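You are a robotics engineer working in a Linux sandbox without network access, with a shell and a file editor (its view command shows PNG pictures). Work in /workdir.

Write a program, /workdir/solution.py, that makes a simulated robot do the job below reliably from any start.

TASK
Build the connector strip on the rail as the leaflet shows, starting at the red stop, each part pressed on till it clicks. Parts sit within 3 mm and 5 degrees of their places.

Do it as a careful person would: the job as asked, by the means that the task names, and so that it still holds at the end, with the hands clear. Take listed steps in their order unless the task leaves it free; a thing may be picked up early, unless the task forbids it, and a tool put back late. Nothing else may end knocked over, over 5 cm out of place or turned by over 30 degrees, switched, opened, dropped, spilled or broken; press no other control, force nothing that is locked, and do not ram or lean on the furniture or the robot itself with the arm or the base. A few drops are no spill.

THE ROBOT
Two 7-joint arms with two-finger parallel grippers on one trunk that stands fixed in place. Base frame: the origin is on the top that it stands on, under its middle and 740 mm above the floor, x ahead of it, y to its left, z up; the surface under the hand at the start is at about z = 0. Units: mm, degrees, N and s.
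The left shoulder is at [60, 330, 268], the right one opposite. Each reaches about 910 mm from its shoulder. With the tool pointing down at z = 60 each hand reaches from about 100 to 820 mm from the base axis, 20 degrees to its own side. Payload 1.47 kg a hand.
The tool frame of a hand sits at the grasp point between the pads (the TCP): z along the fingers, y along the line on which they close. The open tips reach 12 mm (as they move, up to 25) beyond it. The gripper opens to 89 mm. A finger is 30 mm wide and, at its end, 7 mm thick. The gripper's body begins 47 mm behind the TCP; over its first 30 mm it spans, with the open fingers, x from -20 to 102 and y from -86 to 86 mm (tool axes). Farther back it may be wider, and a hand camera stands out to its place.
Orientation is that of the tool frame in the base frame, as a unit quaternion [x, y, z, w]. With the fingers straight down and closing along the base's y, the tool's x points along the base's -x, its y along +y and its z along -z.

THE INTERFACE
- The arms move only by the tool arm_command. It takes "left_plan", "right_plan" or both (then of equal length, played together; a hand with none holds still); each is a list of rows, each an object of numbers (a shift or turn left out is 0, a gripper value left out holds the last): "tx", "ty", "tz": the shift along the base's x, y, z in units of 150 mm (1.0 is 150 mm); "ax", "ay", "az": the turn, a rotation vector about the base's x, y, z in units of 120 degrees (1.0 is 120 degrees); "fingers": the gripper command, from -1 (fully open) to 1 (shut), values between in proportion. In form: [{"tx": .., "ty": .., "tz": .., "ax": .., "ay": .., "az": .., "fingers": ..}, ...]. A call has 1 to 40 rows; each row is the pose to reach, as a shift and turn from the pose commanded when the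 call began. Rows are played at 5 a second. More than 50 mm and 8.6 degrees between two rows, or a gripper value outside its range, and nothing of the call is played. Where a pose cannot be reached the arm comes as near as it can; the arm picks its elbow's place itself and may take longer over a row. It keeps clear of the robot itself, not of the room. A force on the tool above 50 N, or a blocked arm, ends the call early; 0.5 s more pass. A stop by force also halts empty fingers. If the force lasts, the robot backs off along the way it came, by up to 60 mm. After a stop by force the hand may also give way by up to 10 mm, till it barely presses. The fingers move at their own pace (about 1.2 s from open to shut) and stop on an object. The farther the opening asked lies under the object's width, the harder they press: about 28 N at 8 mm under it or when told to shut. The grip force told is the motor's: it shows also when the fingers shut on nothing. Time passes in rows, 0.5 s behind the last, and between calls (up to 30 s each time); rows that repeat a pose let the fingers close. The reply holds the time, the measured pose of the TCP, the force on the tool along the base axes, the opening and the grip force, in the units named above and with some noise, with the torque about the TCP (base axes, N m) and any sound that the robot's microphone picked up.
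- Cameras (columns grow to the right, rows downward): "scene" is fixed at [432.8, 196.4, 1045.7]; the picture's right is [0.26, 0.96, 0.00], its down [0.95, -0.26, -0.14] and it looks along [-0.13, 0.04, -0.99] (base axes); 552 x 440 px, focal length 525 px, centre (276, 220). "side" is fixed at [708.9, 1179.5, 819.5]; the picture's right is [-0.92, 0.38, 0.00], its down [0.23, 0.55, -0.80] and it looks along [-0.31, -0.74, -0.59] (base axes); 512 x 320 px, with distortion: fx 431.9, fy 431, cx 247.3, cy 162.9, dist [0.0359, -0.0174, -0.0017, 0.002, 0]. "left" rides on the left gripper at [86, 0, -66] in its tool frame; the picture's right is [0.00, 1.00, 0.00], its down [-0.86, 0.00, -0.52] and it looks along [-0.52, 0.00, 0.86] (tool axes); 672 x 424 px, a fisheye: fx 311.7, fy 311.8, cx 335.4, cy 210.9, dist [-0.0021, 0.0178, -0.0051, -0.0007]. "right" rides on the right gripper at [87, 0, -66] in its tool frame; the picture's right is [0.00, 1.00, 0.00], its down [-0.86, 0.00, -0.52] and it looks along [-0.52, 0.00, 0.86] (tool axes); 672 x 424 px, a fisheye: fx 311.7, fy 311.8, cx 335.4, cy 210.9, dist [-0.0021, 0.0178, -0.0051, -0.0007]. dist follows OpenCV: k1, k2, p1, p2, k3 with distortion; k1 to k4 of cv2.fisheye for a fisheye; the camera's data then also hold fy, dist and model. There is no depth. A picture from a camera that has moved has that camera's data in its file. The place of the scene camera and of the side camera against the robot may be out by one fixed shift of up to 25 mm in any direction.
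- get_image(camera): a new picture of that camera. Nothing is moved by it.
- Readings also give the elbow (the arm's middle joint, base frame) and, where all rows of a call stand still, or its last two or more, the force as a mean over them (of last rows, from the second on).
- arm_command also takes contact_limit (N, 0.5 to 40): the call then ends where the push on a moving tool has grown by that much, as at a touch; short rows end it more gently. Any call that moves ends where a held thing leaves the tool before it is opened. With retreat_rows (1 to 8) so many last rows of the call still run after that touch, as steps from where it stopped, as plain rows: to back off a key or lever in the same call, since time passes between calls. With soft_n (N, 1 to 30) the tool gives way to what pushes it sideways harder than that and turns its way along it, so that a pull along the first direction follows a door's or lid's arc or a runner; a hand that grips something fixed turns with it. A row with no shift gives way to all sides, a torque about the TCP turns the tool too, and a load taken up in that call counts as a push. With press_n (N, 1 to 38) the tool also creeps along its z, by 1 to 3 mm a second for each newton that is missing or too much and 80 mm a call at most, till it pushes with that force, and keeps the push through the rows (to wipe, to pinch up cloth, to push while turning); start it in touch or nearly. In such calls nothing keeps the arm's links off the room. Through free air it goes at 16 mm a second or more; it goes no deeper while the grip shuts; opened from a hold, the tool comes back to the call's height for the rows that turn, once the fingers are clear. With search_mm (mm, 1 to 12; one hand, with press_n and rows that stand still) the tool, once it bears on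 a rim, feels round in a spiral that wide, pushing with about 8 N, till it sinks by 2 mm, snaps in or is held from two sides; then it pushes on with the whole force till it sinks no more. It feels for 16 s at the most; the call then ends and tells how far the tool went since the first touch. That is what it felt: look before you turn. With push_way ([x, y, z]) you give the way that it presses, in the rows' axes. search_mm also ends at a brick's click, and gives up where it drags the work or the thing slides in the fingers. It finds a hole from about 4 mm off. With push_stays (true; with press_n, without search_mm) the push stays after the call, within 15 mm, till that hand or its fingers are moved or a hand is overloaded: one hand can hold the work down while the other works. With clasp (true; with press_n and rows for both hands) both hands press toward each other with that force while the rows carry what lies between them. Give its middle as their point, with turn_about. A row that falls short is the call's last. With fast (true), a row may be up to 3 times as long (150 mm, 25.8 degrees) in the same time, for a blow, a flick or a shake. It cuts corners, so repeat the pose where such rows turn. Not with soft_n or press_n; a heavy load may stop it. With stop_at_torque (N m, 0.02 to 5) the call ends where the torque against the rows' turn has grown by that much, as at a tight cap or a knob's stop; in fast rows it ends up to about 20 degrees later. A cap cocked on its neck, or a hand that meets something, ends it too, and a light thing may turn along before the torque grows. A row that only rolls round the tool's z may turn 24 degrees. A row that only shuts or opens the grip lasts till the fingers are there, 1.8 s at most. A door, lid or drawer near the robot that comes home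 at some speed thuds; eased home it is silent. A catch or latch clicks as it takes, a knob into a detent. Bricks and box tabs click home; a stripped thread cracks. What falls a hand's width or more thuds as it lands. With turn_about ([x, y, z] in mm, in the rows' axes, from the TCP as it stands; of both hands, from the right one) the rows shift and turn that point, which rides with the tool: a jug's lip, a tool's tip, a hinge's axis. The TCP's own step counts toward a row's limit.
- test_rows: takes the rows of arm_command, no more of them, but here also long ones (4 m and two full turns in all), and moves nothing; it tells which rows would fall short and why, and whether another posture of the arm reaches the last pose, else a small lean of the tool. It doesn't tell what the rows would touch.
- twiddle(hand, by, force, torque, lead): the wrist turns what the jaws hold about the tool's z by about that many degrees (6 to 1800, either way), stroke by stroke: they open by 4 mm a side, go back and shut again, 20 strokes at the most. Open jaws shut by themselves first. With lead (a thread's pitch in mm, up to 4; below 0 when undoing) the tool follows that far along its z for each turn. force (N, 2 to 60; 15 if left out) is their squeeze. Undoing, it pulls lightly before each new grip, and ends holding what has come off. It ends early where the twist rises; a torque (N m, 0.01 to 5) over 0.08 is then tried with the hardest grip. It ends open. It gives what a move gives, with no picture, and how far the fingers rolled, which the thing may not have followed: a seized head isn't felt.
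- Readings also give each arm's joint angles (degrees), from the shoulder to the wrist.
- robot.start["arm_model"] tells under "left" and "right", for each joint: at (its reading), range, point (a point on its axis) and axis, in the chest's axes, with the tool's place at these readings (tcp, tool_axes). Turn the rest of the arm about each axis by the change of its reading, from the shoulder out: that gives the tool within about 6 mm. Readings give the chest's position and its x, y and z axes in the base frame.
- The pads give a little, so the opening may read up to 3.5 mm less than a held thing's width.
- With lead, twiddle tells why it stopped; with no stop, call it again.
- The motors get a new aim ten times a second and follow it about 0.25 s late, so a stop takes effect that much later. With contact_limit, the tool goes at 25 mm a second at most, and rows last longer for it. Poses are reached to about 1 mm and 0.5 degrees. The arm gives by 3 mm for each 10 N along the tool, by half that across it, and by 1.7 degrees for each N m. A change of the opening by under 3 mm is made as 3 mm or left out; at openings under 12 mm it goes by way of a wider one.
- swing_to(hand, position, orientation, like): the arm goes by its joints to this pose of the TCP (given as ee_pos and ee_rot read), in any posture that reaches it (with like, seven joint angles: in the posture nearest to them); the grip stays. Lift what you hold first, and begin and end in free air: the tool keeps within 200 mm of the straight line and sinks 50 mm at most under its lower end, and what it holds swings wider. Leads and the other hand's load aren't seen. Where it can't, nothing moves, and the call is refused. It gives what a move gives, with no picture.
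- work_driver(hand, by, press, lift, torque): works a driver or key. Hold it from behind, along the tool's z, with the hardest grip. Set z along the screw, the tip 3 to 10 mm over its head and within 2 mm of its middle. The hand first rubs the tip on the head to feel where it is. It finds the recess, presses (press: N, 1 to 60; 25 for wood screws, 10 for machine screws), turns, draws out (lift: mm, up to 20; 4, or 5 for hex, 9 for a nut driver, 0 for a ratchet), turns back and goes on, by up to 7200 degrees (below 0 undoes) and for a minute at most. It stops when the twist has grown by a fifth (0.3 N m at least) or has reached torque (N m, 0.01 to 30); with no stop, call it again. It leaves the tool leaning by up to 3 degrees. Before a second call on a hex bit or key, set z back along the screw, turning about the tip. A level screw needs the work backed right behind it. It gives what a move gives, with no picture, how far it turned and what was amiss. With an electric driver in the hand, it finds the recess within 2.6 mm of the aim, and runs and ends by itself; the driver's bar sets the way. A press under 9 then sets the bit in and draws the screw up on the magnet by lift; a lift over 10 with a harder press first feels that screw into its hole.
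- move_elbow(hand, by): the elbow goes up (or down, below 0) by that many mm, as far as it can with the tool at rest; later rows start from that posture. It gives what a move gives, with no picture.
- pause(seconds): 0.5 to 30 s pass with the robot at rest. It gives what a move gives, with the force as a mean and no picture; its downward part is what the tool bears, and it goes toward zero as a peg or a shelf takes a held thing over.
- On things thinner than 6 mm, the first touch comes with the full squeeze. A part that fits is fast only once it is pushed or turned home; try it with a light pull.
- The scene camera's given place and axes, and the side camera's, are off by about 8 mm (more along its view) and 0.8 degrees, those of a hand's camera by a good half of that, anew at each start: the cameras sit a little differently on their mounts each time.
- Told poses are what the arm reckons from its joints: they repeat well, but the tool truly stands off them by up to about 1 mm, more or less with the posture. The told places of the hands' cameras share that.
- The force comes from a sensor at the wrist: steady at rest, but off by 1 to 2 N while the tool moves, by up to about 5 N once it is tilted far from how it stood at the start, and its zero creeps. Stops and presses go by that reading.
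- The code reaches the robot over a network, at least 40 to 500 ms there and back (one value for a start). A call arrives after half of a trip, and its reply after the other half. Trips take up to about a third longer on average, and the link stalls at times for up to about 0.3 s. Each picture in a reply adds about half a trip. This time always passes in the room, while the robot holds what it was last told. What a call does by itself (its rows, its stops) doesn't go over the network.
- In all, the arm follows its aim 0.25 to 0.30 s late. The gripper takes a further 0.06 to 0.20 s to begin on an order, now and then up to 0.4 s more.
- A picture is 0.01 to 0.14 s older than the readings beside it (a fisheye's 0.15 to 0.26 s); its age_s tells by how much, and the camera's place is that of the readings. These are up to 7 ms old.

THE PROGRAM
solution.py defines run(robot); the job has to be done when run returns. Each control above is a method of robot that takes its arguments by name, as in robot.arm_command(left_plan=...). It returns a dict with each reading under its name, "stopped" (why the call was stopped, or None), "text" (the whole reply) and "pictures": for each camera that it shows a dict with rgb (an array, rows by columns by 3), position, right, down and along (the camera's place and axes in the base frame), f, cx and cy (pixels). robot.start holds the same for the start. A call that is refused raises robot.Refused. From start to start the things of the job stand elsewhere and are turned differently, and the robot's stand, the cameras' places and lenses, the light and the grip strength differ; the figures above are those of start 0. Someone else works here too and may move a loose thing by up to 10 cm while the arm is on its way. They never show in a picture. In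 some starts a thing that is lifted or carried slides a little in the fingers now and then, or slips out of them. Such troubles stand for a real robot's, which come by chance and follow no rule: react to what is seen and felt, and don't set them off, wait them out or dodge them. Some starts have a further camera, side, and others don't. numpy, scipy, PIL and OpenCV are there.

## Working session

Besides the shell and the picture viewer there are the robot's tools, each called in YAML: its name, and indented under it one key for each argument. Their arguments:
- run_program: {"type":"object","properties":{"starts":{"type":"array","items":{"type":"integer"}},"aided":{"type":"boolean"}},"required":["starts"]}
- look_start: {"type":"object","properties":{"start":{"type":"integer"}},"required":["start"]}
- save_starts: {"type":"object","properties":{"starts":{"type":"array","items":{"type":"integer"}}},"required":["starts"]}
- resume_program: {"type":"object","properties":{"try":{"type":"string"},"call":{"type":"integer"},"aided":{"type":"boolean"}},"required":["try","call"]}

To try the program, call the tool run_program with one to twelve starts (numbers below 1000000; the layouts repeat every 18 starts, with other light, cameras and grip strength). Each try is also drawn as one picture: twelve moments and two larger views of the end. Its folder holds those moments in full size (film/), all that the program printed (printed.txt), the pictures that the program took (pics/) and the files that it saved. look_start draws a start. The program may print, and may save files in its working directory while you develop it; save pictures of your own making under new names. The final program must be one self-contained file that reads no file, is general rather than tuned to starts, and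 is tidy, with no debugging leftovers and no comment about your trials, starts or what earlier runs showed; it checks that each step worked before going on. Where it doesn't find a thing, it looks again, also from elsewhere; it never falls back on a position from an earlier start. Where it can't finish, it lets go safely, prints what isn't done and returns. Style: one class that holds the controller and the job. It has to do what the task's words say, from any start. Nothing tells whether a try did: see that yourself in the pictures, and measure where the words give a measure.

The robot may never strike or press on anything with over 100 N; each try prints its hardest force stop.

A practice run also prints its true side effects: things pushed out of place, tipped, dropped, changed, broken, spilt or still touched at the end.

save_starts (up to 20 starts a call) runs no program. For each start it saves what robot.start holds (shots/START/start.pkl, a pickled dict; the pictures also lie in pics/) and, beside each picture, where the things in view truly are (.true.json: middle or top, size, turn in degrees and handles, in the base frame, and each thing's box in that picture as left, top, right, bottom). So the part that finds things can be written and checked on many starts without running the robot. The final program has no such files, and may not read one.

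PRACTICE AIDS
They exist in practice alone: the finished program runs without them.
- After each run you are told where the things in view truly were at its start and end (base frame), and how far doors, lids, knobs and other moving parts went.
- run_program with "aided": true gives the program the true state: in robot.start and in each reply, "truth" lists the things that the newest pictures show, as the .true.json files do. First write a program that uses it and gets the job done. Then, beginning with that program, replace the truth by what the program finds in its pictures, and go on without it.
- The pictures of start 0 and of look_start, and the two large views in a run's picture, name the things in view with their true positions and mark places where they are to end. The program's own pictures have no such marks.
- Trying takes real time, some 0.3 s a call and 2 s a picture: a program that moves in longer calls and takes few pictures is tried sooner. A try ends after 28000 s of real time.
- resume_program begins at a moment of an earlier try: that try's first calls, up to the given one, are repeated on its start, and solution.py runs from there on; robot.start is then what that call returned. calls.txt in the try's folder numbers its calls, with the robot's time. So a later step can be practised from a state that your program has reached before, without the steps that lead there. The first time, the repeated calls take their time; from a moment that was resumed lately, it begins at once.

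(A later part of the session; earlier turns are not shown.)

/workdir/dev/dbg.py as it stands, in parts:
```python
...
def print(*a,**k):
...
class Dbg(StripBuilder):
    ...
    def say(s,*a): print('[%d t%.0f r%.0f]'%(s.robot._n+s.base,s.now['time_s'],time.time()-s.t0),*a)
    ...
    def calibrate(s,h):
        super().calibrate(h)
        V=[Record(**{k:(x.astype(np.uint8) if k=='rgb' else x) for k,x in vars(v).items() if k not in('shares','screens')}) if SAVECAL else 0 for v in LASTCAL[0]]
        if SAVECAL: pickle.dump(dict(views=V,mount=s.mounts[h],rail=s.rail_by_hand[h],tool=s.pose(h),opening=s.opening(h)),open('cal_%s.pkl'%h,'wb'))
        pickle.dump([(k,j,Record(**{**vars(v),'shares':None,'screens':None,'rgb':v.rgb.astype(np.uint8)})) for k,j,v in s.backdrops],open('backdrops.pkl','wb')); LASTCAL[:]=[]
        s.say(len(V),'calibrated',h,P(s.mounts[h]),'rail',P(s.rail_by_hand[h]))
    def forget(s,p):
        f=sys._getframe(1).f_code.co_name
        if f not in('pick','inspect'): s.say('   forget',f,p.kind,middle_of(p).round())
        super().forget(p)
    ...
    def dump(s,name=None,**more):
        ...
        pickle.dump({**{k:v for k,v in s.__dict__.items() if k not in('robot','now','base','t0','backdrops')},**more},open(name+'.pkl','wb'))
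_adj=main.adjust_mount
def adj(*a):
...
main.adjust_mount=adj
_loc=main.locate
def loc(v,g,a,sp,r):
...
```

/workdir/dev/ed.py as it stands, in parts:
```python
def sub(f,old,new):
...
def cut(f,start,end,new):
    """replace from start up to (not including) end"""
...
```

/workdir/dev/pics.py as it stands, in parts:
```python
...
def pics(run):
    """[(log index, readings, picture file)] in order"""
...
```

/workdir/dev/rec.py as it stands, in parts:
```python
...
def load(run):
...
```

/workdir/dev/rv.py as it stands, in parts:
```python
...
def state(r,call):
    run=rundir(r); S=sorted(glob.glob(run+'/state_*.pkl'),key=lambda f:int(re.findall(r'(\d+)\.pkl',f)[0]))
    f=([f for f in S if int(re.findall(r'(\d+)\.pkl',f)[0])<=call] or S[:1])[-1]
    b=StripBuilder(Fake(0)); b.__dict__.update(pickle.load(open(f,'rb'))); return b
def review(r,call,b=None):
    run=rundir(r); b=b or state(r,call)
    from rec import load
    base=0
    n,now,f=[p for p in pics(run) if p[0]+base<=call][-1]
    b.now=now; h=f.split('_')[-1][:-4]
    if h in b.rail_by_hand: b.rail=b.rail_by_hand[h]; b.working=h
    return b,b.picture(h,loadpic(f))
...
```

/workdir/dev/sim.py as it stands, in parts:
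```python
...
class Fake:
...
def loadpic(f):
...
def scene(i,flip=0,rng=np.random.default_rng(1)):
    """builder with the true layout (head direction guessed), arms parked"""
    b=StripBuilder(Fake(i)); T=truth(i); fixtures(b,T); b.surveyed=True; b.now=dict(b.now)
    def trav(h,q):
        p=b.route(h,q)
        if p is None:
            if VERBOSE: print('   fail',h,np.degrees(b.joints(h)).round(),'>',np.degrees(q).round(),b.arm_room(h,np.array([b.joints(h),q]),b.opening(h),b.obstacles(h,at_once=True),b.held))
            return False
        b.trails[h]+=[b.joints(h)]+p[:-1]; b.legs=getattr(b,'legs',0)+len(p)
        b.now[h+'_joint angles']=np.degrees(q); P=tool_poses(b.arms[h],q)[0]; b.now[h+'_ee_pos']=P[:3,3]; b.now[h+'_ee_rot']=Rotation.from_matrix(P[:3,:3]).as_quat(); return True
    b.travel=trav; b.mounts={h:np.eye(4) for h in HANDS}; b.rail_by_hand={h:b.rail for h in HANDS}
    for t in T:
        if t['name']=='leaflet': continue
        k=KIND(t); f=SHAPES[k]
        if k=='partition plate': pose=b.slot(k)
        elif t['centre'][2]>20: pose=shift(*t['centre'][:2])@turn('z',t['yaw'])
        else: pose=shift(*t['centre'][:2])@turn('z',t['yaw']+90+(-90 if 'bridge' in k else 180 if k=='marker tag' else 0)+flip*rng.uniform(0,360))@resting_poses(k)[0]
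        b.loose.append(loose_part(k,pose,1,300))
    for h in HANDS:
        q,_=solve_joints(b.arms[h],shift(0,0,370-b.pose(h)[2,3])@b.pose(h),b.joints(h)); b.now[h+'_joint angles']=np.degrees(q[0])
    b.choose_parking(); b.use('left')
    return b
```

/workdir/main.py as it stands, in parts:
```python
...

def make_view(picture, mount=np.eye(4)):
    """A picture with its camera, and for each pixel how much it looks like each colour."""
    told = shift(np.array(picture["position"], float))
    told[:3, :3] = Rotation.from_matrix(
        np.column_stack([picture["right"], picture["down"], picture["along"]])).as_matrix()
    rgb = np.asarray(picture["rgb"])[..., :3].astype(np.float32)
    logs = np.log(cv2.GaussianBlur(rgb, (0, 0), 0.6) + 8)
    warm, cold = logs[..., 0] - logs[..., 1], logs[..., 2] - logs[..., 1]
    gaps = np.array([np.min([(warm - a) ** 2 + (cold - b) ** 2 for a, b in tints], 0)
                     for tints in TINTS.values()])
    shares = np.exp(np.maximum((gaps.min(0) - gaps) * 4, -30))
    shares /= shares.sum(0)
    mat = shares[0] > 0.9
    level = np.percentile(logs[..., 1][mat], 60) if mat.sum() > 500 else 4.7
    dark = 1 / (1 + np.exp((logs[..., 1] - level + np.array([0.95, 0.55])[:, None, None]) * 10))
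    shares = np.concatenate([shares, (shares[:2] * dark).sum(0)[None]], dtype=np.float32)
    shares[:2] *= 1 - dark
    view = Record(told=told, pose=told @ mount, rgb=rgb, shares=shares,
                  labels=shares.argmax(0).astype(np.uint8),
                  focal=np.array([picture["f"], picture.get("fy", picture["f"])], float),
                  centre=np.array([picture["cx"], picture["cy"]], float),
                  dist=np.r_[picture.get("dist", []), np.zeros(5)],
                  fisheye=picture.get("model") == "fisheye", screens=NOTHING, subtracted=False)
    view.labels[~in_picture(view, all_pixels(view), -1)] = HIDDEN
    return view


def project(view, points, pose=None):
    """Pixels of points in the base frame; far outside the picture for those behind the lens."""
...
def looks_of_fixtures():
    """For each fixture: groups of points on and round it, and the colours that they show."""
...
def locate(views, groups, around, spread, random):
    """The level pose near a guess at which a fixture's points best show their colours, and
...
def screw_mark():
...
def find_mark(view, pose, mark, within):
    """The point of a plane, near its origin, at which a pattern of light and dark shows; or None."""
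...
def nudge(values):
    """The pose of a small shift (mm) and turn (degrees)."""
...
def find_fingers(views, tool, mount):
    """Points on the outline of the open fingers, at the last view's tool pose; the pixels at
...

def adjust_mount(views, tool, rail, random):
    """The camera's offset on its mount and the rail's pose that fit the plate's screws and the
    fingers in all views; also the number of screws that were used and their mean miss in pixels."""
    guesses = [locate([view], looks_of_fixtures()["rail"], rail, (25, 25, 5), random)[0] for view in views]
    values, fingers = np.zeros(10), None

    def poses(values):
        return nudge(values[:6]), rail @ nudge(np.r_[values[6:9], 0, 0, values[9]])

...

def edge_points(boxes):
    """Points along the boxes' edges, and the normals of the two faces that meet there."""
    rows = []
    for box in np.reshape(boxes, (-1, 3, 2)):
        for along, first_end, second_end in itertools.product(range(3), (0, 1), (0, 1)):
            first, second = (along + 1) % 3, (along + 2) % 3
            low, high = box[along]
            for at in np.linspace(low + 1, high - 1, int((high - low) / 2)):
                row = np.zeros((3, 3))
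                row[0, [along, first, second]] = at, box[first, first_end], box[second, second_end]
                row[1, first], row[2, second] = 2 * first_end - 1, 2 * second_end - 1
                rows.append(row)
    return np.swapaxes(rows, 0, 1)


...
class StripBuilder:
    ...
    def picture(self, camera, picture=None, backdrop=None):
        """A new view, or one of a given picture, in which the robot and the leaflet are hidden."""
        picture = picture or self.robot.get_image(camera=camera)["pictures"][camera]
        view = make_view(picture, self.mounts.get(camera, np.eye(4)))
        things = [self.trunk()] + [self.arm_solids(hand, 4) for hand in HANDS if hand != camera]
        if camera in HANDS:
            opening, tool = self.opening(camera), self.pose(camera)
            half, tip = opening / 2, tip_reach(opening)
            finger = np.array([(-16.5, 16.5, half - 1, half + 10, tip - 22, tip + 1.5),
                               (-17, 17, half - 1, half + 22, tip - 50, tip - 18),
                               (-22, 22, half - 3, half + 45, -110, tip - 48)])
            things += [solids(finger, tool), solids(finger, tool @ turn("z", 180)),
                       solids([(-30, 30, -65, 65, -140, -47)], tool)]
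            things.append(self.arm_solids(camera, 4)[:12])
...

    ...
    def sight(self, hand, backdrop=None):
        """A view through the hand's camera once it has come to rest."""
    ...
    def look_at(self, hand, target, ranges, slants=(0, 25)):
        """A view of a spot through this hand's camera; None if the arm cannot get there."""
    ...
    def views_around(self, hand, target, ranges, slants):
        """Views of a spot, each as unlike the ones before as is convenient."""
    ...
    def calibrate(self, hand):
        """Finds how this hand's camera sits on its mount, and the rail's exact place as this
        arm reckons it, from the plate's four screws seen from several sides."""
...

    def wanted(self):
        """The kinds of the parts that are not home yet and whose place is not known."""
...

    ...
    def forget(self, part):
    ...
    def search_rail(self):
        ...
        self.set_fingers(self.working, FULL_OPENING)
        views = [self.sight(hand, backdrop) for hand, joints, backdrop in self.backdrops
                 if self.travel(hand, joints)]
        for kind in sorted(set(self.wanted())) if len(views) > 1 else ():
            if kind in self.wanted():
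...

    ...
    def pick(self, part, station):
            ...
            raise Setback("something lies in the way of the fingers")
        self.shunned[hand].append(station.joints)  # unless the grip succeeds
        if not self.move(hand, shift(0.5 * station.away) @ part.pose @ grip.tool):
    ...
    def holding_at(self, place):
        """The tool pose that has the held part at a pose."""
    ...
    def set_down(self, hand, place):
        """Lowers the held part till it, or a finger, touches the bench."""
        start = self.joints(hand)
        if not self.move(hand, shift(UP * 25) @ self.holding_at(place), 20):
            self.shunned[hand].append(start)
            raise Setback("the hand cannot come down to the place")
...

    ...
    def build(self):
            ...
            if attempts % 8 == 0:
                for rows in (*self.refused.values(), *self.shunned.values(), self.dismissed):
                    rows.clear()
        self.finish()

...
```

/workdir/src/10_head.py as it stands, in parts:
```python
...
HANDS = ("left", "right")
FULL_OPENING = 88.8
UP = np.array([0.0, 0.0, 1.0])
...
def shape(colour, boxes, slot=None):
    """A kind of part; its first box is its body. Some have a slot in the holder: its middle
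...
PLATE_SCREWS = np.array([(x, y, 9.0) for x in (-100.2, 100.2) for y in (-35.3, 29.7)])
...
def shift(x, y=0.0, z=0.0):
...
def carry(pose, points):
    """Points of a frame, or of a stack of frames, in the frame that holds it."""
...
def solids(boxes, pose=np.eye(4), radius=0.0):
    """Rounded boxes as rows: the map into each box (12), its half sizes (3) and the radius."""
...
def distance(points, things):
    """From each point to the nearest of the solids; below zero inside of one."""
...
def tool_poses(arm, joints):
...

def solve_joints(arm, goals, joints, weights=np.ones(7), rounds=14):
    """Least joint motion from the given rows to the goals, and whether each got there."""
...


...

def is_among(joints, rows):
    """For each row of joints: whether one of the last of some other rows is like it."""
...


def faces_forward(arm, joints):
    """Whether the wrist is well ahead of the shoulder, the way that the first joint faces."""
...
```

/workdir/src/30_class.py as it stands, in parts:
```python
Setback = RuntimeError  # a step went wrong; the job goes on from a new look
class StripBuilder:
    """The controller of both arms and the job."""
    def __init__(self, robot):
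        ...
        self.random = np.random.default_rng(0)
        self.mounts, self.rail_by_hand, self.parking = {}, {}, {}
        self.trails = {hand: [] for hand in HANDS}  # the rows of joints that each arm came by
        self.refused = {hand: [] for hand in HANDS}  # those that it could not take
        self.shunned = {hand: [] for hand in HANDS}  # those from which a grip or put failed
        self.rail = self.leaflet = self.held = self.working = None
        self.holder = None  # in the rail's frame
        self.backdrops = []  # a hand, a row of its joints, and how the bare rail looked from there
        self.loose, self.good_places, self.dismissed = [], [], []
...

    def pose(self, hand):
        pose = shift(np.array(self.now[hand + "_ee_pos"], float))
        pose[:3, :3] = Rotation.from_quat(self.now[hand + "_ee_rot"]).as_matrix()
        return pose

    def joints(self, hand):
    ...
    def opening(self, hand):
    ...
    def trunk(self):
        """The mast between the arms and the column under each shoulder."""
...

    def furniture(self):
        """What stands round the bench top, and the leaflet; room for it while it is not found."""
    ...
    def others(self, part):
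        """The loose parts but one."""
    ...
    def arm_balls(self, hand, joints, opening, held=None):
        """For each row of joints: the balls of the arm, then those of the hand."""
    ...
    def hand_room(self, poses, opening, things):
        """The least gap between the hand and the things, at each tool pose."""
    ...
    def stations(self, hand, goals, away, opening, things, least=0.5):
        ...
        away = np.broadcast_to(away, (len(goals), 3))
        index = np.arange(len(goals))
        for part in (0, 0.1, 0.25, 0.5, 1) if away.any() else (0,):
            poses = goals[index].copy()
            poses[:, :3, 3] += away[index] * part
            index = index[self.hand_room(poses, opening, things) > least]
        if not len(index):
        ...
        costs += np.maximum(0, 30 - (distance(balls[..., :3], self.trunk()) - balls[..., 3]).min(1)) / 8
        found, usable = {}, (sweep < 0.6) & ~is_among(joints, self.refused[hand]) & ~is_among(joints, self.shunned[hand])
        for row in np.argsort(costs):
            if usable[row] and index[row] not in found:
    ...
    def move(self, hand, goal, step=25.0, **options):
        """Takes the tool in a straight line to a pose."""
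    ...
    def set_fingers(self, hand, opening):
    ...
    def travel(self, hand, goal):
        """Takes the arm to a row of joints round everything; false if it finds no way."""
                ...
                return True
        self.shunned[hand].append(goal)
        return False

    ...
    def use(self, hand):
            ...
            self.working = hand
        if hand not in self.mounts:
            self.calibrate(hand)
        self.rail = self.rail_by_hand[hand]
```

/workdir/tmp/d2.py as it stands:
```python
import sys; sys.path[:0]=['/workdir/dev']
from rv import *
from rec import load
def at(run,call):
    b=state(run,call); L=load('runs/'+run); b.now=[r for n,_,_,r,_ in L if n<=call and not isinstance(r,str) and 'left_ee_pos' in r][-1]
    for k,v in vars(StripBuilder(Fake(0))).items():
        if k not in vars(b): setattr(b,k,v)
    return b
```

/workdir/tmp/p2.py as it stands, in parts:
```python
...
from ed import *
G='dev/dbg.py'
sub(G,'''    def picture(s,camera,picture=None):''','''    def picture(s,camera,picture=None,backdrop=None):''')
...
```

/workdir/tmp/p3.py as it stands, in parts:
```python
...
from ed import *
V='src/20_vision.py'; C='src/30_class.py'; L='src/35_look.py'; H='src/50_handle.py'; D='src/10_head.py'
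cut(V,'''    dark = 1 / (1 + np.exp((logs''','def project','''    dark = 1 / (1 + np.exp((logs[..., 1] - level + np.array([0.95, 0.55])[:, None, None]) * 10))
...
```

```bash
cd /workdir && cat > tmp/c3.py <<'E'
import sys; sys.path[:0]=["/workdir/tmp"]
from d2 import *
import glob
b=StripBuilder(Fake(0)); T=b.trunk()
names=['mast0','mast1','box','pole','Lcol','Lfoot','Lplug','Rcol','Rfoot','Rplug']
def gaps(h,r):
    q=np.radians(r[h+'_joint angles']); B=b.arm_balls(h,q,r[h+'_opening'])[0]
    D=np.array([distance(B[:,:3],T[i:i+1])-B[:,3] for i in range(len(T))]); D[:,:8]=999
    i,k=np.unravel_index(D.argmin(),D.shape)
    return D.min(),names[i],k,q
for run in sorted(glob.glob('runs/02[4-9]_*')):
    try: L=load(run)
    except Exception as e: continue
    best={}
    for n,name,kw,r,t in L:
        if isinstance(r,str) or 'left_ee_pos' not in r: continue
        if "robot's body" in r['text']:
            h='left' if 'left hand out' in r['text'] else 'right'; g,nm,k,q=gaps(h,r)
            print(run[5:],n,h,'REFUSED gap %.0f'%g,nm,'ball',k,np.degrees(q).round(),r[h+'_ee_pos'],np.round(Rotation.from_quat(r[h+'_ee_rot']).as_matrix()[:,[0,2]].T.ravel(),2))
        elif name=='arm_command':
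            h='left' if 'left_plan' in kw else 'right'
            if min(np.linalg.norm(np.array(r[h+'_ee_pos'][:2])-c) for c in((60,330),(60,-330),(0,0)))<200:
                g,nm,k,q=gaps(h,r); key=(h,nm)
                if g<30 and (key not in best or g<best[key][0]): best[key]=(g,k,n,r[h+'_ee_pos'])
    for key,v in best.items(): print('    ',run[5:],'ok',key,'gap %.0f ball %d call %d'%v[:3],v[3])
E
python tmp/c3.py 2>&1 | cut -c1-210
```

```text
     024_start37 ok ('right', 'Rcol') gap 23 ball 92 call 568 [90.3, -449.8, 61.2]
     024_start37 ok ('right', 'Rfoot') gap 18 ball 92 call 573 [90.6, -450.6, 24.3]
024_start40 143 right REFUSED gap 6 Lcol ball 38 [  69.   48.    4.   80.   14.   56. -110.] [209.2, 288.3, 33.9] [-0.96  0.12  0.26 -0.25  0.03 -0.97]
     024_start40 ok ('right', 'Lcol') gap 12 ball 38 call 142 [214.9, 287.2, 64.6]
     024_start40 ok ('right', 'box') gap 12 ball 22 call 778 [133.7, 92.0, 27.0]
     024_start41 ok ('left', 'Lcol') gap 21 ball 22 call 71 [147.0, 232.4, 60.6]
     025_start43 ok ('right', 'box') gap 7 ball 100 call 462 [119.0, 51.3, 63.5]
     025_start43 ok ('left', 'box') gap 24 ball 70 call 571 [11.6, 140.8, 62.6]
     025_start43 ok ('left', 'mast0') gap 15 ball 70 call 572 [11.7, 140.8, 26.7]
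     025_start47 ok ('right', 'box') gap 7 ball 69 call 69 [73.7, -125.8, 105.8]
     025_start47 ok ('left', 'box') gap 12 ball 35 call 550 [122.1, -3.5, 27.6]
     025_start47 ok ('left', 'Rcol') gap 25 ball 36 call 674 [6.4, -229.9, 65.7]
     025_start47 ok ('left', 'Rfoot') gap 18 ball 54 call 675 [6.2, -230.1, 28.9]
     025_start48 ok ('right', 'Lcol') gap 25 ball 36 call 157 [69.5, 215.8, 64.0]
     025_start48 ok ('right', 'Lfoot') gap 23 ball 54 call 161 [70.6, 215.4, 26.7]
     025_start54 ok ('right', 'Lcol') gap 16 ball 38 call 255 [127.9, 240.5, 27.8]
     025_start54 ok ('right', 'pole') gap 23 ball 13 call 648 [67.7, 110.6, 27.3]
     025_start56 ok ('left', 'box') gap 26 ball 36 call 691 [62.7, -115.6, 22.9]
     025_start59 ok ('left', 'box') gap 11 ball 70 call 76 [138.5, -51.8, 102.2]
     025_start59 ok ('right', 'box') gap 6 ball 35 call 237 [126.9, -21.8, 59.5]
     025_start59 ok ('right', 'mast0') gap 28 ball 99 call 215 [10.0, 133.8, 28.6]
     025_start59 ok ('left', 'Lcol') gap 23 ball 22 call 560 [146.3, 232.6, 59.3]
     025_start59 ok ('left', 'Rcol') gap 29 ball 38 call 955 [152.6, -154.6, 26.1]
026_start50 831 right REFUSED gap 13 Rcol ball 22 [ -50.   25.   -3.  164. -136.  -51.   -8.] [194.0, -236.7, 90.7] [ 0.03  0.54  0.84  0.02  0.84 -0.54]
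026_start50 834 right REFUSED gap 13 Rcol ball 22 [ -51.   30.   -3.  163. -134.  -49.  -11.] [195.0, -237.4, 74.8] [ 0.03  0.54  0.84  0.03  0.84 -0.54]
026_start50 835 right REFUSED gap 13 Rcol ball 22 [ -51.   30.   -3.  163. -134.  -49.  -11.] [194.8, -237.2, 75.0] [ 0.03  0.54  0.84  0.03  0.84 -0.54]
026_start50 836 right REFUSED gap 13 Rcol ball 22 [ -51.   30.   -3.  163. -134.  -49.  -11.] [194.8, -237.2, 75.0] [ 0.03  0.54  0.84  0.03  0.84 -0.54]
026_start50 837 right REFUSED gap 13 Rcol ball 22 [ -51.   30.   -3.  163. -134.  -49.  -11.] [194.8, -237.2, 75.0] [ 0.03  0.54  0.84  0.03  0.84 -0.54]
026_start50 838 right REFUSED gap 13 Rcol ball 22 [ -51.   30.   -3.  163. -134.  -49.  -11.] [194.8, -237.2, 75.0] [ 0.03  0.54  0.84  0.03  0.84 -0.54]
026_start50 866 right REFUSED gap 11 Rcol ball 22 [ -50.   24.   -3.  165. -136.  -52.   -8.] [194.3, -237.1, 94.4] [ 0.02  0.54  0.84  0.04  0.84 -0.54]
026_start50 869 right REFUSED gap 11 Rcol ball 22 [ -50.   24.   -3.  165. -136.  -51.   -9.] [194.2, -237.3, 92.6] [ 0.02  0.54  0.84  0.04  0.84 -0.54]
026_start50 871 right REFUSED gap 11 Rcol ball 22 [  19.   63.  -57.  171. -107.  -95.  -47.] [194.7, -236.8, 73.5] [ 0.01  0.54  0.84  0.04  0.84 -0.54]
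026_start50 872 right REFUSED gap 11 Rcol ball 22 [  19.   63.  -57.  171. -107.  -95.  -47.] [194.7, -236.9, 73.5] [ 0.01  0.54  0.84  0.04  0.84 -0.54]
026_start50 873 right REFUSED gap 11 Rcol ball 22 [  19.   63.  -56.  170. -107.  -94.  -48.] [194.6, -237.2, 71.0] [ 0.01  0.54  0.84  0.04  0.84 -0.54]
026_start50 900 right REFUSED gap 10 Rcol ball 22 [ -51.   24.   -3.  165. -136.  -51.  -10.] [194.0, -237.1, 91.4] [ 0.02  0.55  0.84  0.04  0.84 -0.55]
026_start50 903 right REFUSED gap 11 Rcol ball 22 [  20.   62.  -58.  171. -108.  -95.  -47.] [194.1, -237.0, 75.4] [ 0.01  0.54  0.84  0.03  0.84 -0.54]
026_start50 907 right REFUSED gap 10 Rcol ball 22 [  18.   61.  -56.  171. -107.  -93.  -47.] [193.9, -236.7, 70.5] [ 0.02  0.55  0.84  0.05  0.83 -0.55]
     026_start50 ok ('right', 'Rcol') gap 10 ball 22 call 904 [193.9, -236.7, 70.5]
     026_start55 ok ('right', 'box') gap 7 ball 54 call 84 [109.3, -0.9, 106.7]
     026_start55 ok ('right', 'Rcol') gap 24 ball 92 call 804 [91.7, -449.5, 62.4]
     026_start55 ok ('right', 'Rfoot') gap 18 ball 92 call 808 [91.6, -450.4, 24.2]
026_start60 1252 right REFUSED gap 23 Rcol ball 100 [ -47.   35.   -7.  151. -140.  -58.   -8.] [213.0, -286.4, 72.6] [-0.01  0.5   0.87 -0.01  0.87 -0.5 ]
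026_start60 1255 right REFUSED gap 23 Rcol ball 100 [ -47.   35.   -7.  151. -140.  -58.   -7.] [213.0, -286.7, 72.6] [-0.01  0.5   0.87 -0.01  0.87 -0.5 ]
026_start60 1256 right REFUSED gap 23 Rcol ball 100 [ -47.   35.   -7.  151. -140.  -58.   -7.] [213.0, -286.7, 72.6] [-0.01  0.5   0.87 -0.01  0.87 -0.5 ]
026_start60 1257 right REFUSED gap 23 Rcol ball 100 [ -47.   35.   -7.  151. -140.  -58.   -7.] [213.0, -286.7, 72.6] [-0.01  0.5   0.87 -0.01  0.87 -0.5 ]
026_start60 1258 right REFUSED gap 23 Rcol ball 100 [ -47.   35.   -7.  151. -140.  -58.   -7.] [213.0, -286.7, 72.6] [-0.01  0.5   0.87 -0.01  0.87 -0.5 ]
026_start60 1259 right REFUSED gap 23 Rcol ball 100 [ -47.   35.   -7.  151. -140.  -58.   -7.] [213.0, -286.7, 72.6] [-0.01  0.5   0.87 -0.01  0.87 -0.5 ]
026_start60 1266 right REFUSED gap 24 Rcol ball 100 [ -46.   35.   -8.  151. -139.  -58.   -8.] [213.8, -286.5, 72.1] [-0.01  0.5   0.87 -0.01  0.87 -0.5 ]
026_start60 1269 right REFUSED gap 24 Rcol ball 100 [ -46.   35.   -8.  151. -139.  -58.   -8.] [213.9, -286.7, 72.1] [-0.01  0.5   0.87 -0.01  0.87 -0.5 ]
026_start60 1270 right REFUSED gap 24 Rcol ball 100 [ -46.   35.   -8.  151. -139.  -58.   -8.] [213.9, -286.7, 72.1] [-0.01  0.5   0.87 -0.01  0.87 -0.5 ]
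026_start60 1271 right REFUSED gap 24 Rcol ball 100 [ -46.   35.   -8.  151. -139.  -58.   -8.] [213.9, -286.7, 72.1] [-0.01  0.5   0.87 -0.01  0.87 -0.5 ]
026_start60 1272 right REFUSED gap 24 Rcol ball 100 [ -46.   35.   -8.  151. -139.  -58.   -8.] [213.9, -286.7, 72.1] [-0.01  0.5   0.87 -0.01  0.87 -0.5 ]
026_start60 1273 right REFUSED gap 24 Rcol ball 100 [ -46.   35.   -8.  151. -139.  -58.   -8.] [213.9, -286.7, 72.1] [-0.01  0.5   0.87 -0.01  0.87 -0.5 ]
026_start60 1280 right REFUSED gap 24 Rcol ball 100 [ -47.   35.   -7.  150. -140.  -58.   -7.] [213.8, -286.7, 72.6] [-0.01  0.5   0.87 -0.01  0.87 -0.5 ]
026_start60 1283 right REFUSED gap 24 Rcol ball 100 [ -47.   35.   -7.  150. -140.  -58.   -7.] [213.8, -286.8, 72.6] [-0.01  0.5   0.87 -0.01  0.87 -0.5 ]
026_start60 1284 right REFUSED gap 24 Rcol ball 100 [ -47.   35.   -7.  150. -140.  -58.   -7.] [213.8, -286.8, 72.6] [-0.01  0.5   0.87 -0.01  0.87 -0.5 ]
026_start60 1285 right REFUSED gap 24 Rcol ball 100 [ -47.   35.   -7.  150. -140.  -58.   -7.] [213.8, -286.8, 72.6] [-0.01  0.5   0.87 -0.01  0.87 -0.5 ]
026_start60 1286 right REFUSED gap 24 Rcol ball 100 [ -47.   35.   -7.  150. -140.  -58.   -7.] [213.8, -286.8, 72.6] [-0.01  0.5   0.87 -0.01  0.87 -0.5 ]
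026_start60 1287 right REFUSED gap 24 Rcol ball 100 [ -47.   35.   -7.  150. -140.  -58.   -7.] [213.8, -286.8, 72.6] [-0.01  0.5   0.87 -0.01  0.87 -0.5 ]
     026_start60 ok ('right', 'Lcol') gap 16 ball 38 call 1194 [226.9, 251.3, 59.9]
     026_start60 ok ('right', 'pole') gap -1 ball 11 call 121 [-45.7, 202.5, 168.8]
     026_start60 ok ('right', 'box') gap 16 ball 38 call 1048 [165.4, 101.5, 60.4]
     026_start60 ok ('left', 'Rcol') gap 28 ball 36 call 1086 [103.9, -220.8, 64.5]
     026_start60 ok ('left', 'Rfoot') gap 26 ball 54 call 1088 [104.1, -220.6, 27.0]
     026_start60 ok ('right', 'Rcol') gap 17 ball 100 call 1261 [213.0, -286.6, 148.1]
     026_start63 ok ('right', 'Lcol') gap 21 ball 23 call 1248 [78.1, 154.7, 30.6]
     026_start63 ok ('right', 'pole') gap 13 ball 38 call 1262 [51.9, 130.2, 128.6]
     026_start63 ok ('left', 'Lcol') gap 29 ball 38 call 764 [62.7, 158.0, 121.4]
     026_start63 ok ('right', 'Lfoot') gap 27 ball 54 call 1238 [159.2, 237.6, 29.0]
     026_start63 ok ('right', 'box') gap 9 ball 38 call 1258 [53.0, 130.7, 53.5]
     026_start63 ok ('left', 'box') gap 1 ball 38 call 1315 [77.3, -56.2, 33.6]
     026_start72 ok ('right', 'Lcol') gap 21 ball 35 call 303 [126.8, 243.7, 27.0]
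     027_start77 ok ('right', 'mast0') gap 26 ball 99 call 277 [8.3, 133.3, 28.0]
     027_start77 ok ('right', 'Lcol') gap 24 ball 69 call 779 [114.7, 212.1, 74.2]
     027_start77 ok ('right', 'box') gap 29 ball 100 call 878 [183.3, 48.0, 30.2]
     027_start77 ok ('right', 'Lfoot') gap 21 ball 54 call 1303 [71.7, 212.9, 27.9]
027_start82 799 left REFUSED gap 24 Lcol ball 54 [  -6.   40.   80.  156.  133.  -64. -145.] [162.4, 258.7, 64.1] [ 0.04 -0.86 -0.5  -0.03  0.5  -0.87]
027_start82 800 left REFUSED gap 24 Lcol ball 54 [  -7.   40.   80.  156.  133.  -65. -146.] [162.4, 258.6, 65.0] [ 0.04 -0.86 -0.5  -0.03  0.5  -0.87]
027_start82 802 right REFUSED gap 125 pole ball 100 [ 73. -30.   2. 112.   1.  98.  -1.] [138.0, -37.2, 425.4] [ 0.26  0.97 -0.   -0.   -0.   -1.  ]
027_start82 804 left REFUSED gap 18 Lcol ball 54 [ -20.   40.   98.  155.  142.  -74. -150.] [162.2, 258.2, 124.4] [ 0.04 -0.86 -0.51 -0.02  0.5  -0.86]
     027_start82 ok ('right', 'pole') gap 16 ball 10 call 64 [-103.1, 159.7, 69.9]
     027_start82 ok ('right', 'Lcol') gap 20 ball 22 call 685 [229.4, 264.3, 92.1]
     027_start82 ok ('left', 'Lcol') gap 18 ball 54 call 805 [162.2, 258.2, 124.3]
     027_start83 ok ('right', 'box') gap 12 ball 70 call 67 [71.5, -126.2, 66.6]
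     027_start83 ok ('left', 'box') gap 24 ball 35 call 925 [97.0, -77.0, 28.4]
     027_start83 ok ('left', 'Rcol') gap 25 ball 36 call 1189 [6.5, -228.5, 65.5]
     027_start83 ok ('left', 'pole') gap 23 ball 13 call 960 [21.8, -125.2, 27.5]
     027_start83 ok ('left', 'Rfoot') gap 19 ball 54 call 1192 [6.3, -228.6, 28.7]
     027_start84 ok ('right', 'box') gap 0 ball 100 call 182 [142.8, -74.9, 66.5]
     027_start84 ok ('right', 'Lcol') gap 25 ball 36 call 362 [68.2, 216.2, 64.5]
     027_start84 ok ('right', 'Lfoot') gap 24 ball 54 call 370 [68.2, 215.7, 26.8]
     028_start100 ok ('right', 'pole') gap 22 ball 17 call 594 [-70.9, 89.7, 101.8]
     028_start100 ok ('right', 'box') gap 3 ball 24 call 1120 [89.5, -111.9, 47.9]
     028_start100 ok ('left', 'box') gap 5 ball 27 call 1018 [109.3, -92.4, 45.7]
028_start101 826 right REFUSED gap 30 Rcol ball 69 [ -78.   71.   78.  152.  -56.  123. -144.] [158.5, -407.8, 60.2] [-0.33 -0.27  0.91 -0.7  -0.58 -0.43]
028_start101 827 right REFUSED gap 31 Rcol ball 69 [ -87.   42.   96.  156.  -40.  111. -163.] [158.5, -408.1, 125.6] [-0.33 -0.27  0.91 -0.7  -0.58 -0.43]
     028_start101 ok ('left', 'box') gap 14 ball 70 call 57 [72.3, -126.5, 66.3]
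     028_start101 ok ('left', 'pole') gap 28 ball 13 call 580 [-57.9, -205.6, 143.0]
     028_start101 ok ('left', 'Rcol') gap 25 ball 36 call 586 [5.6, -229.8, 66.3]
     028_start101 ok ('left', 'Rfoot') gap 18 ball 54 call 589 [6.2, -230.0, 27.8]
     028_start101 ok ('right', 'Rcol') gap 16 ball 67 call 828 [158.7, -408.4, 125.5]
     028_start90 ok ('right', 'Lcol') gap 23 ball 35 call 283 [130.2, 242.1, 26.9]
     028_start90 ok ('right', 'pole') gap 23 ball 13 call 700 [67.9, 111.7, 28.1]
     028_start90 ok ('left', 'box') gap 21 ball 26 call 1026 [151.2, -50.5, 45.0]
     028_start91 ok ('right', 'box') gap 30 ball 92 call 117 [137.8, -3.7, 107.1]
     028_start91 ok ('right', 'Rcol') gap 23 ball 92 call 733 [89.6, -449.4, 62.4]
     028_start91 ok ('right', 'Rfoot') gap 18 ball 92 call 738 [90.1, -450.2, 24.2]
     028_start91 ok ('right', 'Lcol') gap 24 ball 100 call 1082 [73.9, 166.1, 74.0]
     028_start92 ok ('left', 'box') gap 22 ball 26 call 1075 [151.9, -49.6, 45.2]
     028_start93 ok ('right', 'box') gap 27 ball 53 call 640 [104.9, 73.3, 103.0]
     028_start93 ok ('left', 'box') gap 7 ball 35 call 852 [71.4, -53.5, 30.8]
     028_start94 ok ('right', 'box') gap 14 ball 54 call 748 [104.6, 72.6, 103.7]
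     028_start96 ok ('left', 'Rcol') gap 28 ball 36 call 230 [104.1, -220.9, 64.6]
     028_start97 ok ('right', 'box') gap 7 ball 100 call 441 [118.5, 50.9, 26.6]
     028_start98 ok ('right', 'box') gap 8 ball 84 call 424 [110.1, -21.3, 105.1]
     028_start99 ok ('left', 'mast0') gap 24 ball 54 call 681 [77.8, -75.0, 66.0]
     028_start99 ok ('left', 'box') gap 17 ball 36 call 685 [77.5, -74.4, 29.3]
     028_start99 ok ('right', 'box') gap 24 ball 24 call 941 [153.3, -47.0, 45.3]
     029_start102 ok ('right', 'Lcol') gap 25 ball 36 call 172 [67.6, 214.8, 26.6]
     029_start102 ok ('right', 'Lfoot') gap 24 ball 54 call 170 [68.9, 215.3, 26.8]
     029_start102 ok ('right', 'box') gap 1 ball 100 call 806 [141.4, -77.1, 66.4]
     029_start103 ok ('left', 'Lfoot') gap 29 ball 91 call 83 [177.6, 362.2, 27.5]
     029_start103 ok ('right', 'mast1') gap 21 ball 100 call 149 [33.9, 110.9, 53.9]
     029_start103 ok ('right', 'mast0') gap 12 ball 99 call 152 [34.0, 109.9, 31.4]
     029_start103 ok ('right', 'pole') gap 22 ball 100 call 153 [34.7, 110.6, 106.4]
     029_start103 ok ('right', 'box') gap 2 ball 27 call 164 [60.7, 98.5, 53.8]
029_start104 1130 left REFUSED gap 16 Rcol ball 70 [ 86.  26.   2. 121. -94.  31. 129.] [138.7, -234.9, 57.7] [ 0.52 -0.48  0.71  0.52 -0.48 -0.71]
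029_start104 1144 left REFUSED gap 16 Rcol ball 70 [  56.   30.   36.  122. -102.   44.  127.] [138.5, -235.0, 57.6] [ 0.52 -0.48  0.71  0.51 -0.49 -0.71]
029_start104 1155 left REFUSED gap 16 Rcol ball 70 [  27.   57.   72.  124. -116.   73.  117.] [138.0, -234.9, 60.0] [ 0.52 -0.49  0.7   0.52 -0.48 -0.71]
     029_start104 ok ('left', 'Rcol') gap 15 ball 70 call 1128 [138.9, -235.6, 67.4]
     029_start104 ok ('left', 'pole') gap 12 ball 19 call 1147 [109.7, -207.4, 119.8]
     029_start105 ok ('left', 'box') gap 12 ball 30 call 620 [123.3, -86.4, 60.2]
     029_start107 ok ('right', 'box') gap 13 ball 35 call 1118 [133.8, 58.0, 26.7]
```

```bash
cd /workdir && python - <<'E'
import sys; sys.path[:0]=['dev']
from ed import *
H,V,C,L,G,D='src/10_head.py','src/20_vision.py','src/30_class.py','src/35_look.py','src/40_grasp.py','src/50_handle.py'
sub(H,'''def solve_joints(''','''def corrections(arm, joints, errors):
    """For rows of joint readings that are short by these errors: what takes a told pose to the true one."""
    return tool_poses(arm, joints + errors) @ np.linalg.inv(tool_poses(arm, joints))


def solve_joints(''')
cut(H,'def is_among(','def faces_forward','''def is_among(rows, others):
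    """For each row of numbers: whether one of the last of some others is like it."""
    return (np.abs(np.reshape(others[-12:], (-1, 1, rows.shape[1])) - rows).max(2) < 0.12).any(0)


def as_rows(poses):
    """Poses as rows of numbers in which 100 mm count like a radian."""
    return np.reshape(poses[..., :3, :] / (1, 1, 1, 100), (-1, 12))


''')
sub(V,'def make_view(picture, mount=np.eye(4)):','def make_view(picture):')
sub(V,'view = Record(told=told, pose=told @ mount, rgb=rgb,','view = Record(told=told, pose=told, rgb=rgb,')
cut(V,'def adjust_mount(','def edge_points','''def adjust_arm(arm, views, tool, rail, random):
    """The camera's offset on its mount, the errors of the joint readings and the rail's pose
    that fit the plate's screws and the fingers in all views; None if they do not fit well."""
    guesses = [locate([view], looks_of_fixtures()["rail"], rail, (25, 25, 5), random)[0] for view in views]
    joints, told = np.array([view.joints for view in views]), np.array([view.told for view in views])
    values, fingers = np.zeros(17), None
    spreads = np.repeat((20, 4, 1), (3, 3, 7))  # of the mount's shift and turn, and of the errors

    def unpack(values):
        mount, errors = nudge(values[:6]), np.radians(values[6:13])
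        return Record(mount=mount, errors=errors, cameras=corrections(arm, joints, errors) @ told @ mount,
                      rail=rail @ nudge(np.r_[values[13:16], 0, 0, values[16]]))

    def misses(values):
        found = unpack(values)
        screws = carry(found.rail, PLATE_SCREWS)
        rows = [project(views[number], screws[at], found.cameras[number]) - pixel for number, at, pixel in seen]
        if fingers:
            points, pixels, normals = fingers
            rows.append(((project(views[-1], points, told[-1] @ found.mount) - pixels) * normals).sum(1))
        return np.concatenate(rows + [values[:13] / spreads, [found.rail[2, 3]]])

    for within in (9, 3):
        seen = [(number, at, find_mark(views[number], guess @ shift(screw), screw_mark(), within))
                for number, guess in enumerate(guesses) for at, screw in enumerate(PLATE_SCREWS)]
        seen = [(number, at, project(views[number], point)) for number, at, point in seen if point is not None]
        if len(seen) < 10:
            return None
        values = least_squares(misses, values, loss="cauchy").x
        guesses = told @ np.linalg.inv(unpack(values).cameras) @ unpack(values).rail
    for loss in ("soft_l1", "cauchy"):
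        fingers = list(find_fingers(views, tool, unpack(values).mount))
        values = least_squares(misses, values, loss=loss).x
    gaps = np.linalg.norm(misses(values)[:2 * len(seen)].reshape(-1, 2), axis=1)
    return unpack(values) if (gaps < 2).sum() >= 20 and np.minimum(gaps, 3).mean() < 1.2 else None


''')
sub(C,'''        self.mounts, self.rail_by_hand, self.parking = {}, {}, {}
''','''        self.calibrations, self.parking = {}, {}
''')
sub(C,'''        self.shunned = {hand: [] for hand in HANDS}  # those from which a grip or put failed
''','''        self.unreached = {hand: [] for hand in HANDS}  # those to which it found no way
        self.shunned = {hand: [] for hand in HANDS}  # the tool poses at which a grip or put failed
''')
sub(C,'''    def pose(self, hand):
        pose = shift(np.array(self.now[hand + "_ee_pos"], float))
        pose[:3, :3] = Rotation.from_quat(self.now[hand + "_ee_rot"]).as_matrix()
        return pose
''','''    def correction(self, hand):
        """What takes the told poses of a hand and its camera to the true ones, as far as is known."""
        errors = self.calibrations[hand].errors if hand in self.calibrations else 0.0
        return corrections(self.arms[hand], self.joints(hand), errors)[0]

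    def pose(self, hand):
        told = shift(np.array(self.now[hand + "_ee_pos"], float))
        told[:3, :3] = Rotation.from_quat(self.now[hand + "_ee_rot"]).as_matrix()
        return self.correction(hand) @ told
''')
sub(C,'''    def furniture(self):''','''    def columns(self):
        """The room round the columns that the robot keeps its hands out of."""
        return np.vstack([solids([(0, 0, 0, 0, 0, 150)], shift(*arm.shoulder[:2]), 73)
                          for arm in self.arms.values()])

    def furniture(self):''')
sub(C,'''        index = np.arange(len(goals))
        for part in (0, 0.1, 0.25, 0.5, 1) if away.any() else (0,):
            poses = goals[index].copy()
            poses[:, :3, 3] += away[index] * part
            index = index[self.hand_room(poses, opening, things) > least]''','''        index = np.flatnonzero(~is_among(as_rows(goals), self.shunned[hand]))
        for part in (0, 0.1, 0.25, 0.5, 1) if away.any() else (0,):
            poses = goals[index].copy()
            poses[:, :3, 3] += away[index] * part
            index = index[self.hand_room(poses, opening, np.vstack([things, self.columns()])) > least]''')
sub(C,'''        found, usable = {}, (sweep < 0.6) & ~is_among(joints, self.refused[hand]) & ~is_among(joints, self.shunned[hand])
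''','''        found = {}
        usable = (sweep < 0.6) & ~is_among(joints, self.refused[hand]) & ~is_among(joints, self.unreached[hand])
''')
sub(C,'''        self.shunned[hand].append(goal)
        return False''','''        self.unreached[hand].append(goal)
        return False''')
sub(C,'''        if hand not in self.mounts:
            self.calibrate(hand)
        self.rail = self.rail_by_hand[hand]''','''        if hand not in self.calibrations:
            self.calibrate(hand)
        self.rail = self.calibrations[hand].rail''')
sub(L,'''        view = make_view(picture, self.mounts.get(camera, np.eye(4)))
''','''        view = make_view(picture)
        if camera in self.calibrations:
            view.pose = self.correction(camera) @ view.told @ self.calibrations[camera].mount
''')
sub(L,'''            opening, tool = self.opening(camera), self.pose(camera)
''','''            view.joints, opening, tool = self.joints(camera), self.opening(camera), self.pose(camera)
''')
cut(L,'''        """Finds how this hand's camera sits''','    def wanted(self)','''        """Finds how this hand's camera sits on its mount, how its joint readings err and the rail's
        exact place as this arm reckons it, from the plate's four screws seen from several sides."""
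        self.set_fingers(hand, FULL_OPENING)
        views = [self.look_at(hand, self.rail[:3, 3], (330,))]
        if views[0] is None:
            raise Setback(f"the {hand} hand cannot look at the rail")
        if not self.calibrations:
            self.rail, _ = locate(views, looks_of_fixtures()["rail"], self.rail, (60, 60, 10), self.random)
        for view in itertools.islice(self.views_around(hand, self.rail[:3, 3], (190, 240), (0, 18, 36)), 12):
            views.append(view)
            found = len(views) > 6 and adjust_arm(self.arms[hand], views, self.pose(hand), self.rail, self.random)
            if found:
                for each, pose in zip(views, found.cameras):
                    each.pose = pose
                self.calibrations[hand] = found
                self.backdrops = self.backdrops or [(hand, each) for each in views[1:6]]
                return
        raise Setback(f"the {hand} hand's camera could not be checked on the rail's screws")

''')
sub(C,'''# a hand, a row of its joints, and how the bare rail looked from there''','''# views of the bare rail, each with the hand that took it''')
sub(L,'''        views = [self.sight(hand, backdrop) for hand, joints, backdrop in self.backdrops
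                 if self.travel(hand, joints)]
''','''        views = [self.sight(hand, view) for hand, view in self.backdrops if self.travel(hand, view.joints)]
''')
sub(G,'hand not in self.mounts','hand not in self.calibrations')
sub(D,'''        self.shunned[hand].append(station.joints)  # unless the grip succeeds''','''        self.shunned[hand].append(as_rows(station.pose))  # unless the grip succeeds''')
sub(D,'''        start = self.joints(hand)
        if not self.move(hand, shift(UP * 25) @ self.holding_at(place), 20):
            self.shunned[hand].append(start)''','''        if not self.move(hand, shift(UP * 25) @ self.holding_at(place), 20):
            self.shunned[hand].append(as_rows(self.holding_at(place)))''')
sub(D,'''                for rows in (*self.refused.values(), *self.shunned.values(), self.dismissed):
                    rows.clear()''','''                self.dismissed.clear()
                for hand, failures in itertools.product(HANDS, (self.refused, self.unreached, self.shunned)):
                    failures[hand].clear()''')
B='dev/dbg.py'
cut(B,'''        V=[Record(''','''    def forget(s,p):''','''        pickle.dump([(k,Record(**{**vars(v),'shares':None,'screens':None,'rgb':v.rgb.astype(np.uint8)})) for k,v in s.backdrops],open('backdrops.pkl','wb'))
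        c=s.calibrations[h]; s.say(len(c.cameras),'calibrated',h,P(c.mount),'rail',P(c.rail),'errors',np.degrees(c.errors).round(2))
''')
cut(B,'_adj=main.adjust_mount','_loc=main.locate','')
sub('dev/sim.py',"b.mounts={h:np.eye(4) for h in HANDS}; b.rail_by_hand={h:b.rail for h in HANDS}","b.calibrations={h:Record(mount=np.eye(4),errors=0.0,rail=b.rail) for h in HANDS}")
sub('dev/rv.py',"b.__dict__.update(pickle.load(open(f,'rb'))); return b","""b.__dict__.update(pickle.load(open(f,'rb')))
    if 'mounts' in vars(b): b.calibrations={h:Record(mount=m,errors=0.0,rail=b.rail_by_hand[h]) for h,m in b.mounts.items()}; b.shunned={h:[] for h in HANDS}
    return b""")
sub('dev/rv.py',"if h in b.rail_by_hand: b.rail=b.rail_by_hand[h]","if h in b.calibrations: b.rail=b.calibrations[h].rail")
E
python dev/mk.py; grep -n "mounts\|rail_by_hand" main.py
cat > tmp/c4.py <<'E'
"""recalibrate from the recorded pictures of runs"""
import sys; sys.path[:0]=["/workdir/tmp"]
from d2 import *
for run in sys.argv[1:]:
    P=pics('runs/'+run); txt=open('runs/'+run+'/trace.txt').read()
    cal=[(int(a),int(c),h) for a,c,h in re.findall(r'\[(\d+) t\d+ r\d+\] (\d+) calibrated (\w+)',txt)]
    if run=='029_start106': cal+=[(118,11,'left'),(99,7,'left'),(165,7,'left'),(217,7,'left')]
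    for n,c,h in cal:
        b=at(run,n+1); old=b.calibrations.get(h); b.calibrations={}; b.holder=None; V=[]
        for _,now,f in [p for p in P if p[0]<=n and h in p[2]][-c:]: b.now=now; V.append(b.picture(h,loadpic(f)))
        t=time.time(); r=adjust_arm(b.arms[h],V,b.pose(h),b.rail,b.random)
        if r is None: print(run,h,c,None); continue
        d=(r.mount[:3,3]-old.mount[:3,3]) if old else r.mount[:3,3]
        print(run,h,c,'dmount',d.round(1),'rail',r.rail[:3,3].round(1),round(np.degrees(np.arctan2(r.rail[1,0],r.rail[0,0])),2),'was',old and old.rail[:3,3].round(1),np.degrees(r.errors).round(2),'%.1fs'%(time.time()-t))
E
sed -i 's/^from d2 import \*/from d2 import *\nimport time/' tmp/c4.py; python tmp/c4.py 029_start10{2,3,4,5,6,7} 028_start{90,91,92,93,96,97,98,99}
```

```text
029_start102 left 5 None
029_start102 right 6 None
029_start103 left 8 dmount [-0. -0. -0.] rail [194.3 200.    0.2] -90.26 was [194.5 199.7   0.4] [-0.    0.06 -0.02  0.05  0.   -0.05 -0.24] 1.2s
029_start103 right 6 None
029_start104 right 7 None
029_start104 left 7 dmount [-1.6  3.5  5.1] rail [194.8 -99.8  -0.1] -89.96 was None [ 0.   -0.11  0.09  0.02  0.09 -0.04  0.07] 1.1s
029_start105 right 7 dmount [0.  0.2 0. ] rail [280.7 215.    0.1] -134.96 was [280.3 214.6  -0.4] [-0.   -0.2  -0.03  0.14  0.02 -0.12 -0.07] 1.0s
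029_start105 left 6 None
029_start106 right 7 None
029_start106 left 11 dmount [-3.7  0.6 -7.2] rail [280.4 216.2  -0.1] -134.53 was None [-0.   -0.01 -0.45  0.11  0.41  0.05  0.17] 1.4s
029_start106 left 7 dmount [-4.1 -1.  -7.6] rail [280.3 216.   -0. ] -134.45 was None [ 0.   -0.04 -0.37  0.11  0.42  0.07  0.15] 1.0s
029_start106 left 7 dmount [-2.7 -2.4 -6.8] rail [280.8 215.7  -0.4] -134.38 was None [-0.   -0.07 -0.38  0.1   0.42  0.04  0.55] 1.1s
029_start106 left 7 dmount [-6.6 -1.4 -7.2] rail [280.9 216.   -0.1] -134.96 was None [ 0.   -0.01 -0.46  0.02  0.38  0.11 -0.6 ] 0.9s
029_start107 left 5 None
029_start107 right 6 None
028_start90 right 7 dmount [-0.1 -0.1  0. ] rail [278.7 216.9   0. ] -135.1 was [280.3 216.4  -0.3] [-0.   -0.02  0.16  0.01  0.02  0.03  0.52] 1.0s
028_start90 left 6 None
028_start91 right 6 dmount [ 0.1 -0.1 -0. ] rail [ 195.3 -101.6   -0.3] -90.04 was [ 196.8 -101.2   -0.6] [ 0.   -0.13  0.06  0.17  0.15  0.05  0.02] 0.9s
028_start91 left 7 dmount [ 1.6  1.7 -3.4] rail [196.2 -99.8  -0.2] -89.79 was None [ 0.   -0.04 -0.   -0.01 -0.04 -0.01  0.27] 1.1s
028_start92 right 6 None
028_start92 left 6 None
028_start93 right 7 dmount [ 0.  -0.1 -0. ] rail [279.9 214.7  -0.1] -134.93 was [278.5 215.9  -0. ] [-0.   -0.   -0.16  0.04  0.    0.04 -0.36] 1.0s
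028_start93 left 6 None
028_start96 left 7 None
028_start96 right 7 None
028_start97 right 6 None
028_start97 left 6 None
028_start98 right 7 dmount [ 0.4  0.1 -0. ] rail [195.3 198.5   0.1] -89.86 was [194.4 199.9   0.1] [ 0.   -0.27 -0.15  0.33  0.03 -0.11 -0.38] 0.9s
028_start98 left 6 None
028_start99 right 7 dmount [-0.3  0.   0.1] rail [278.7 216.6   0.1] -135.4 was [279.9 216.4  -0.3] [-0.   -0.07  0.12  0.07 -0.03 -0.02  0.99] 1.0s
028_start99 left 6 None
```

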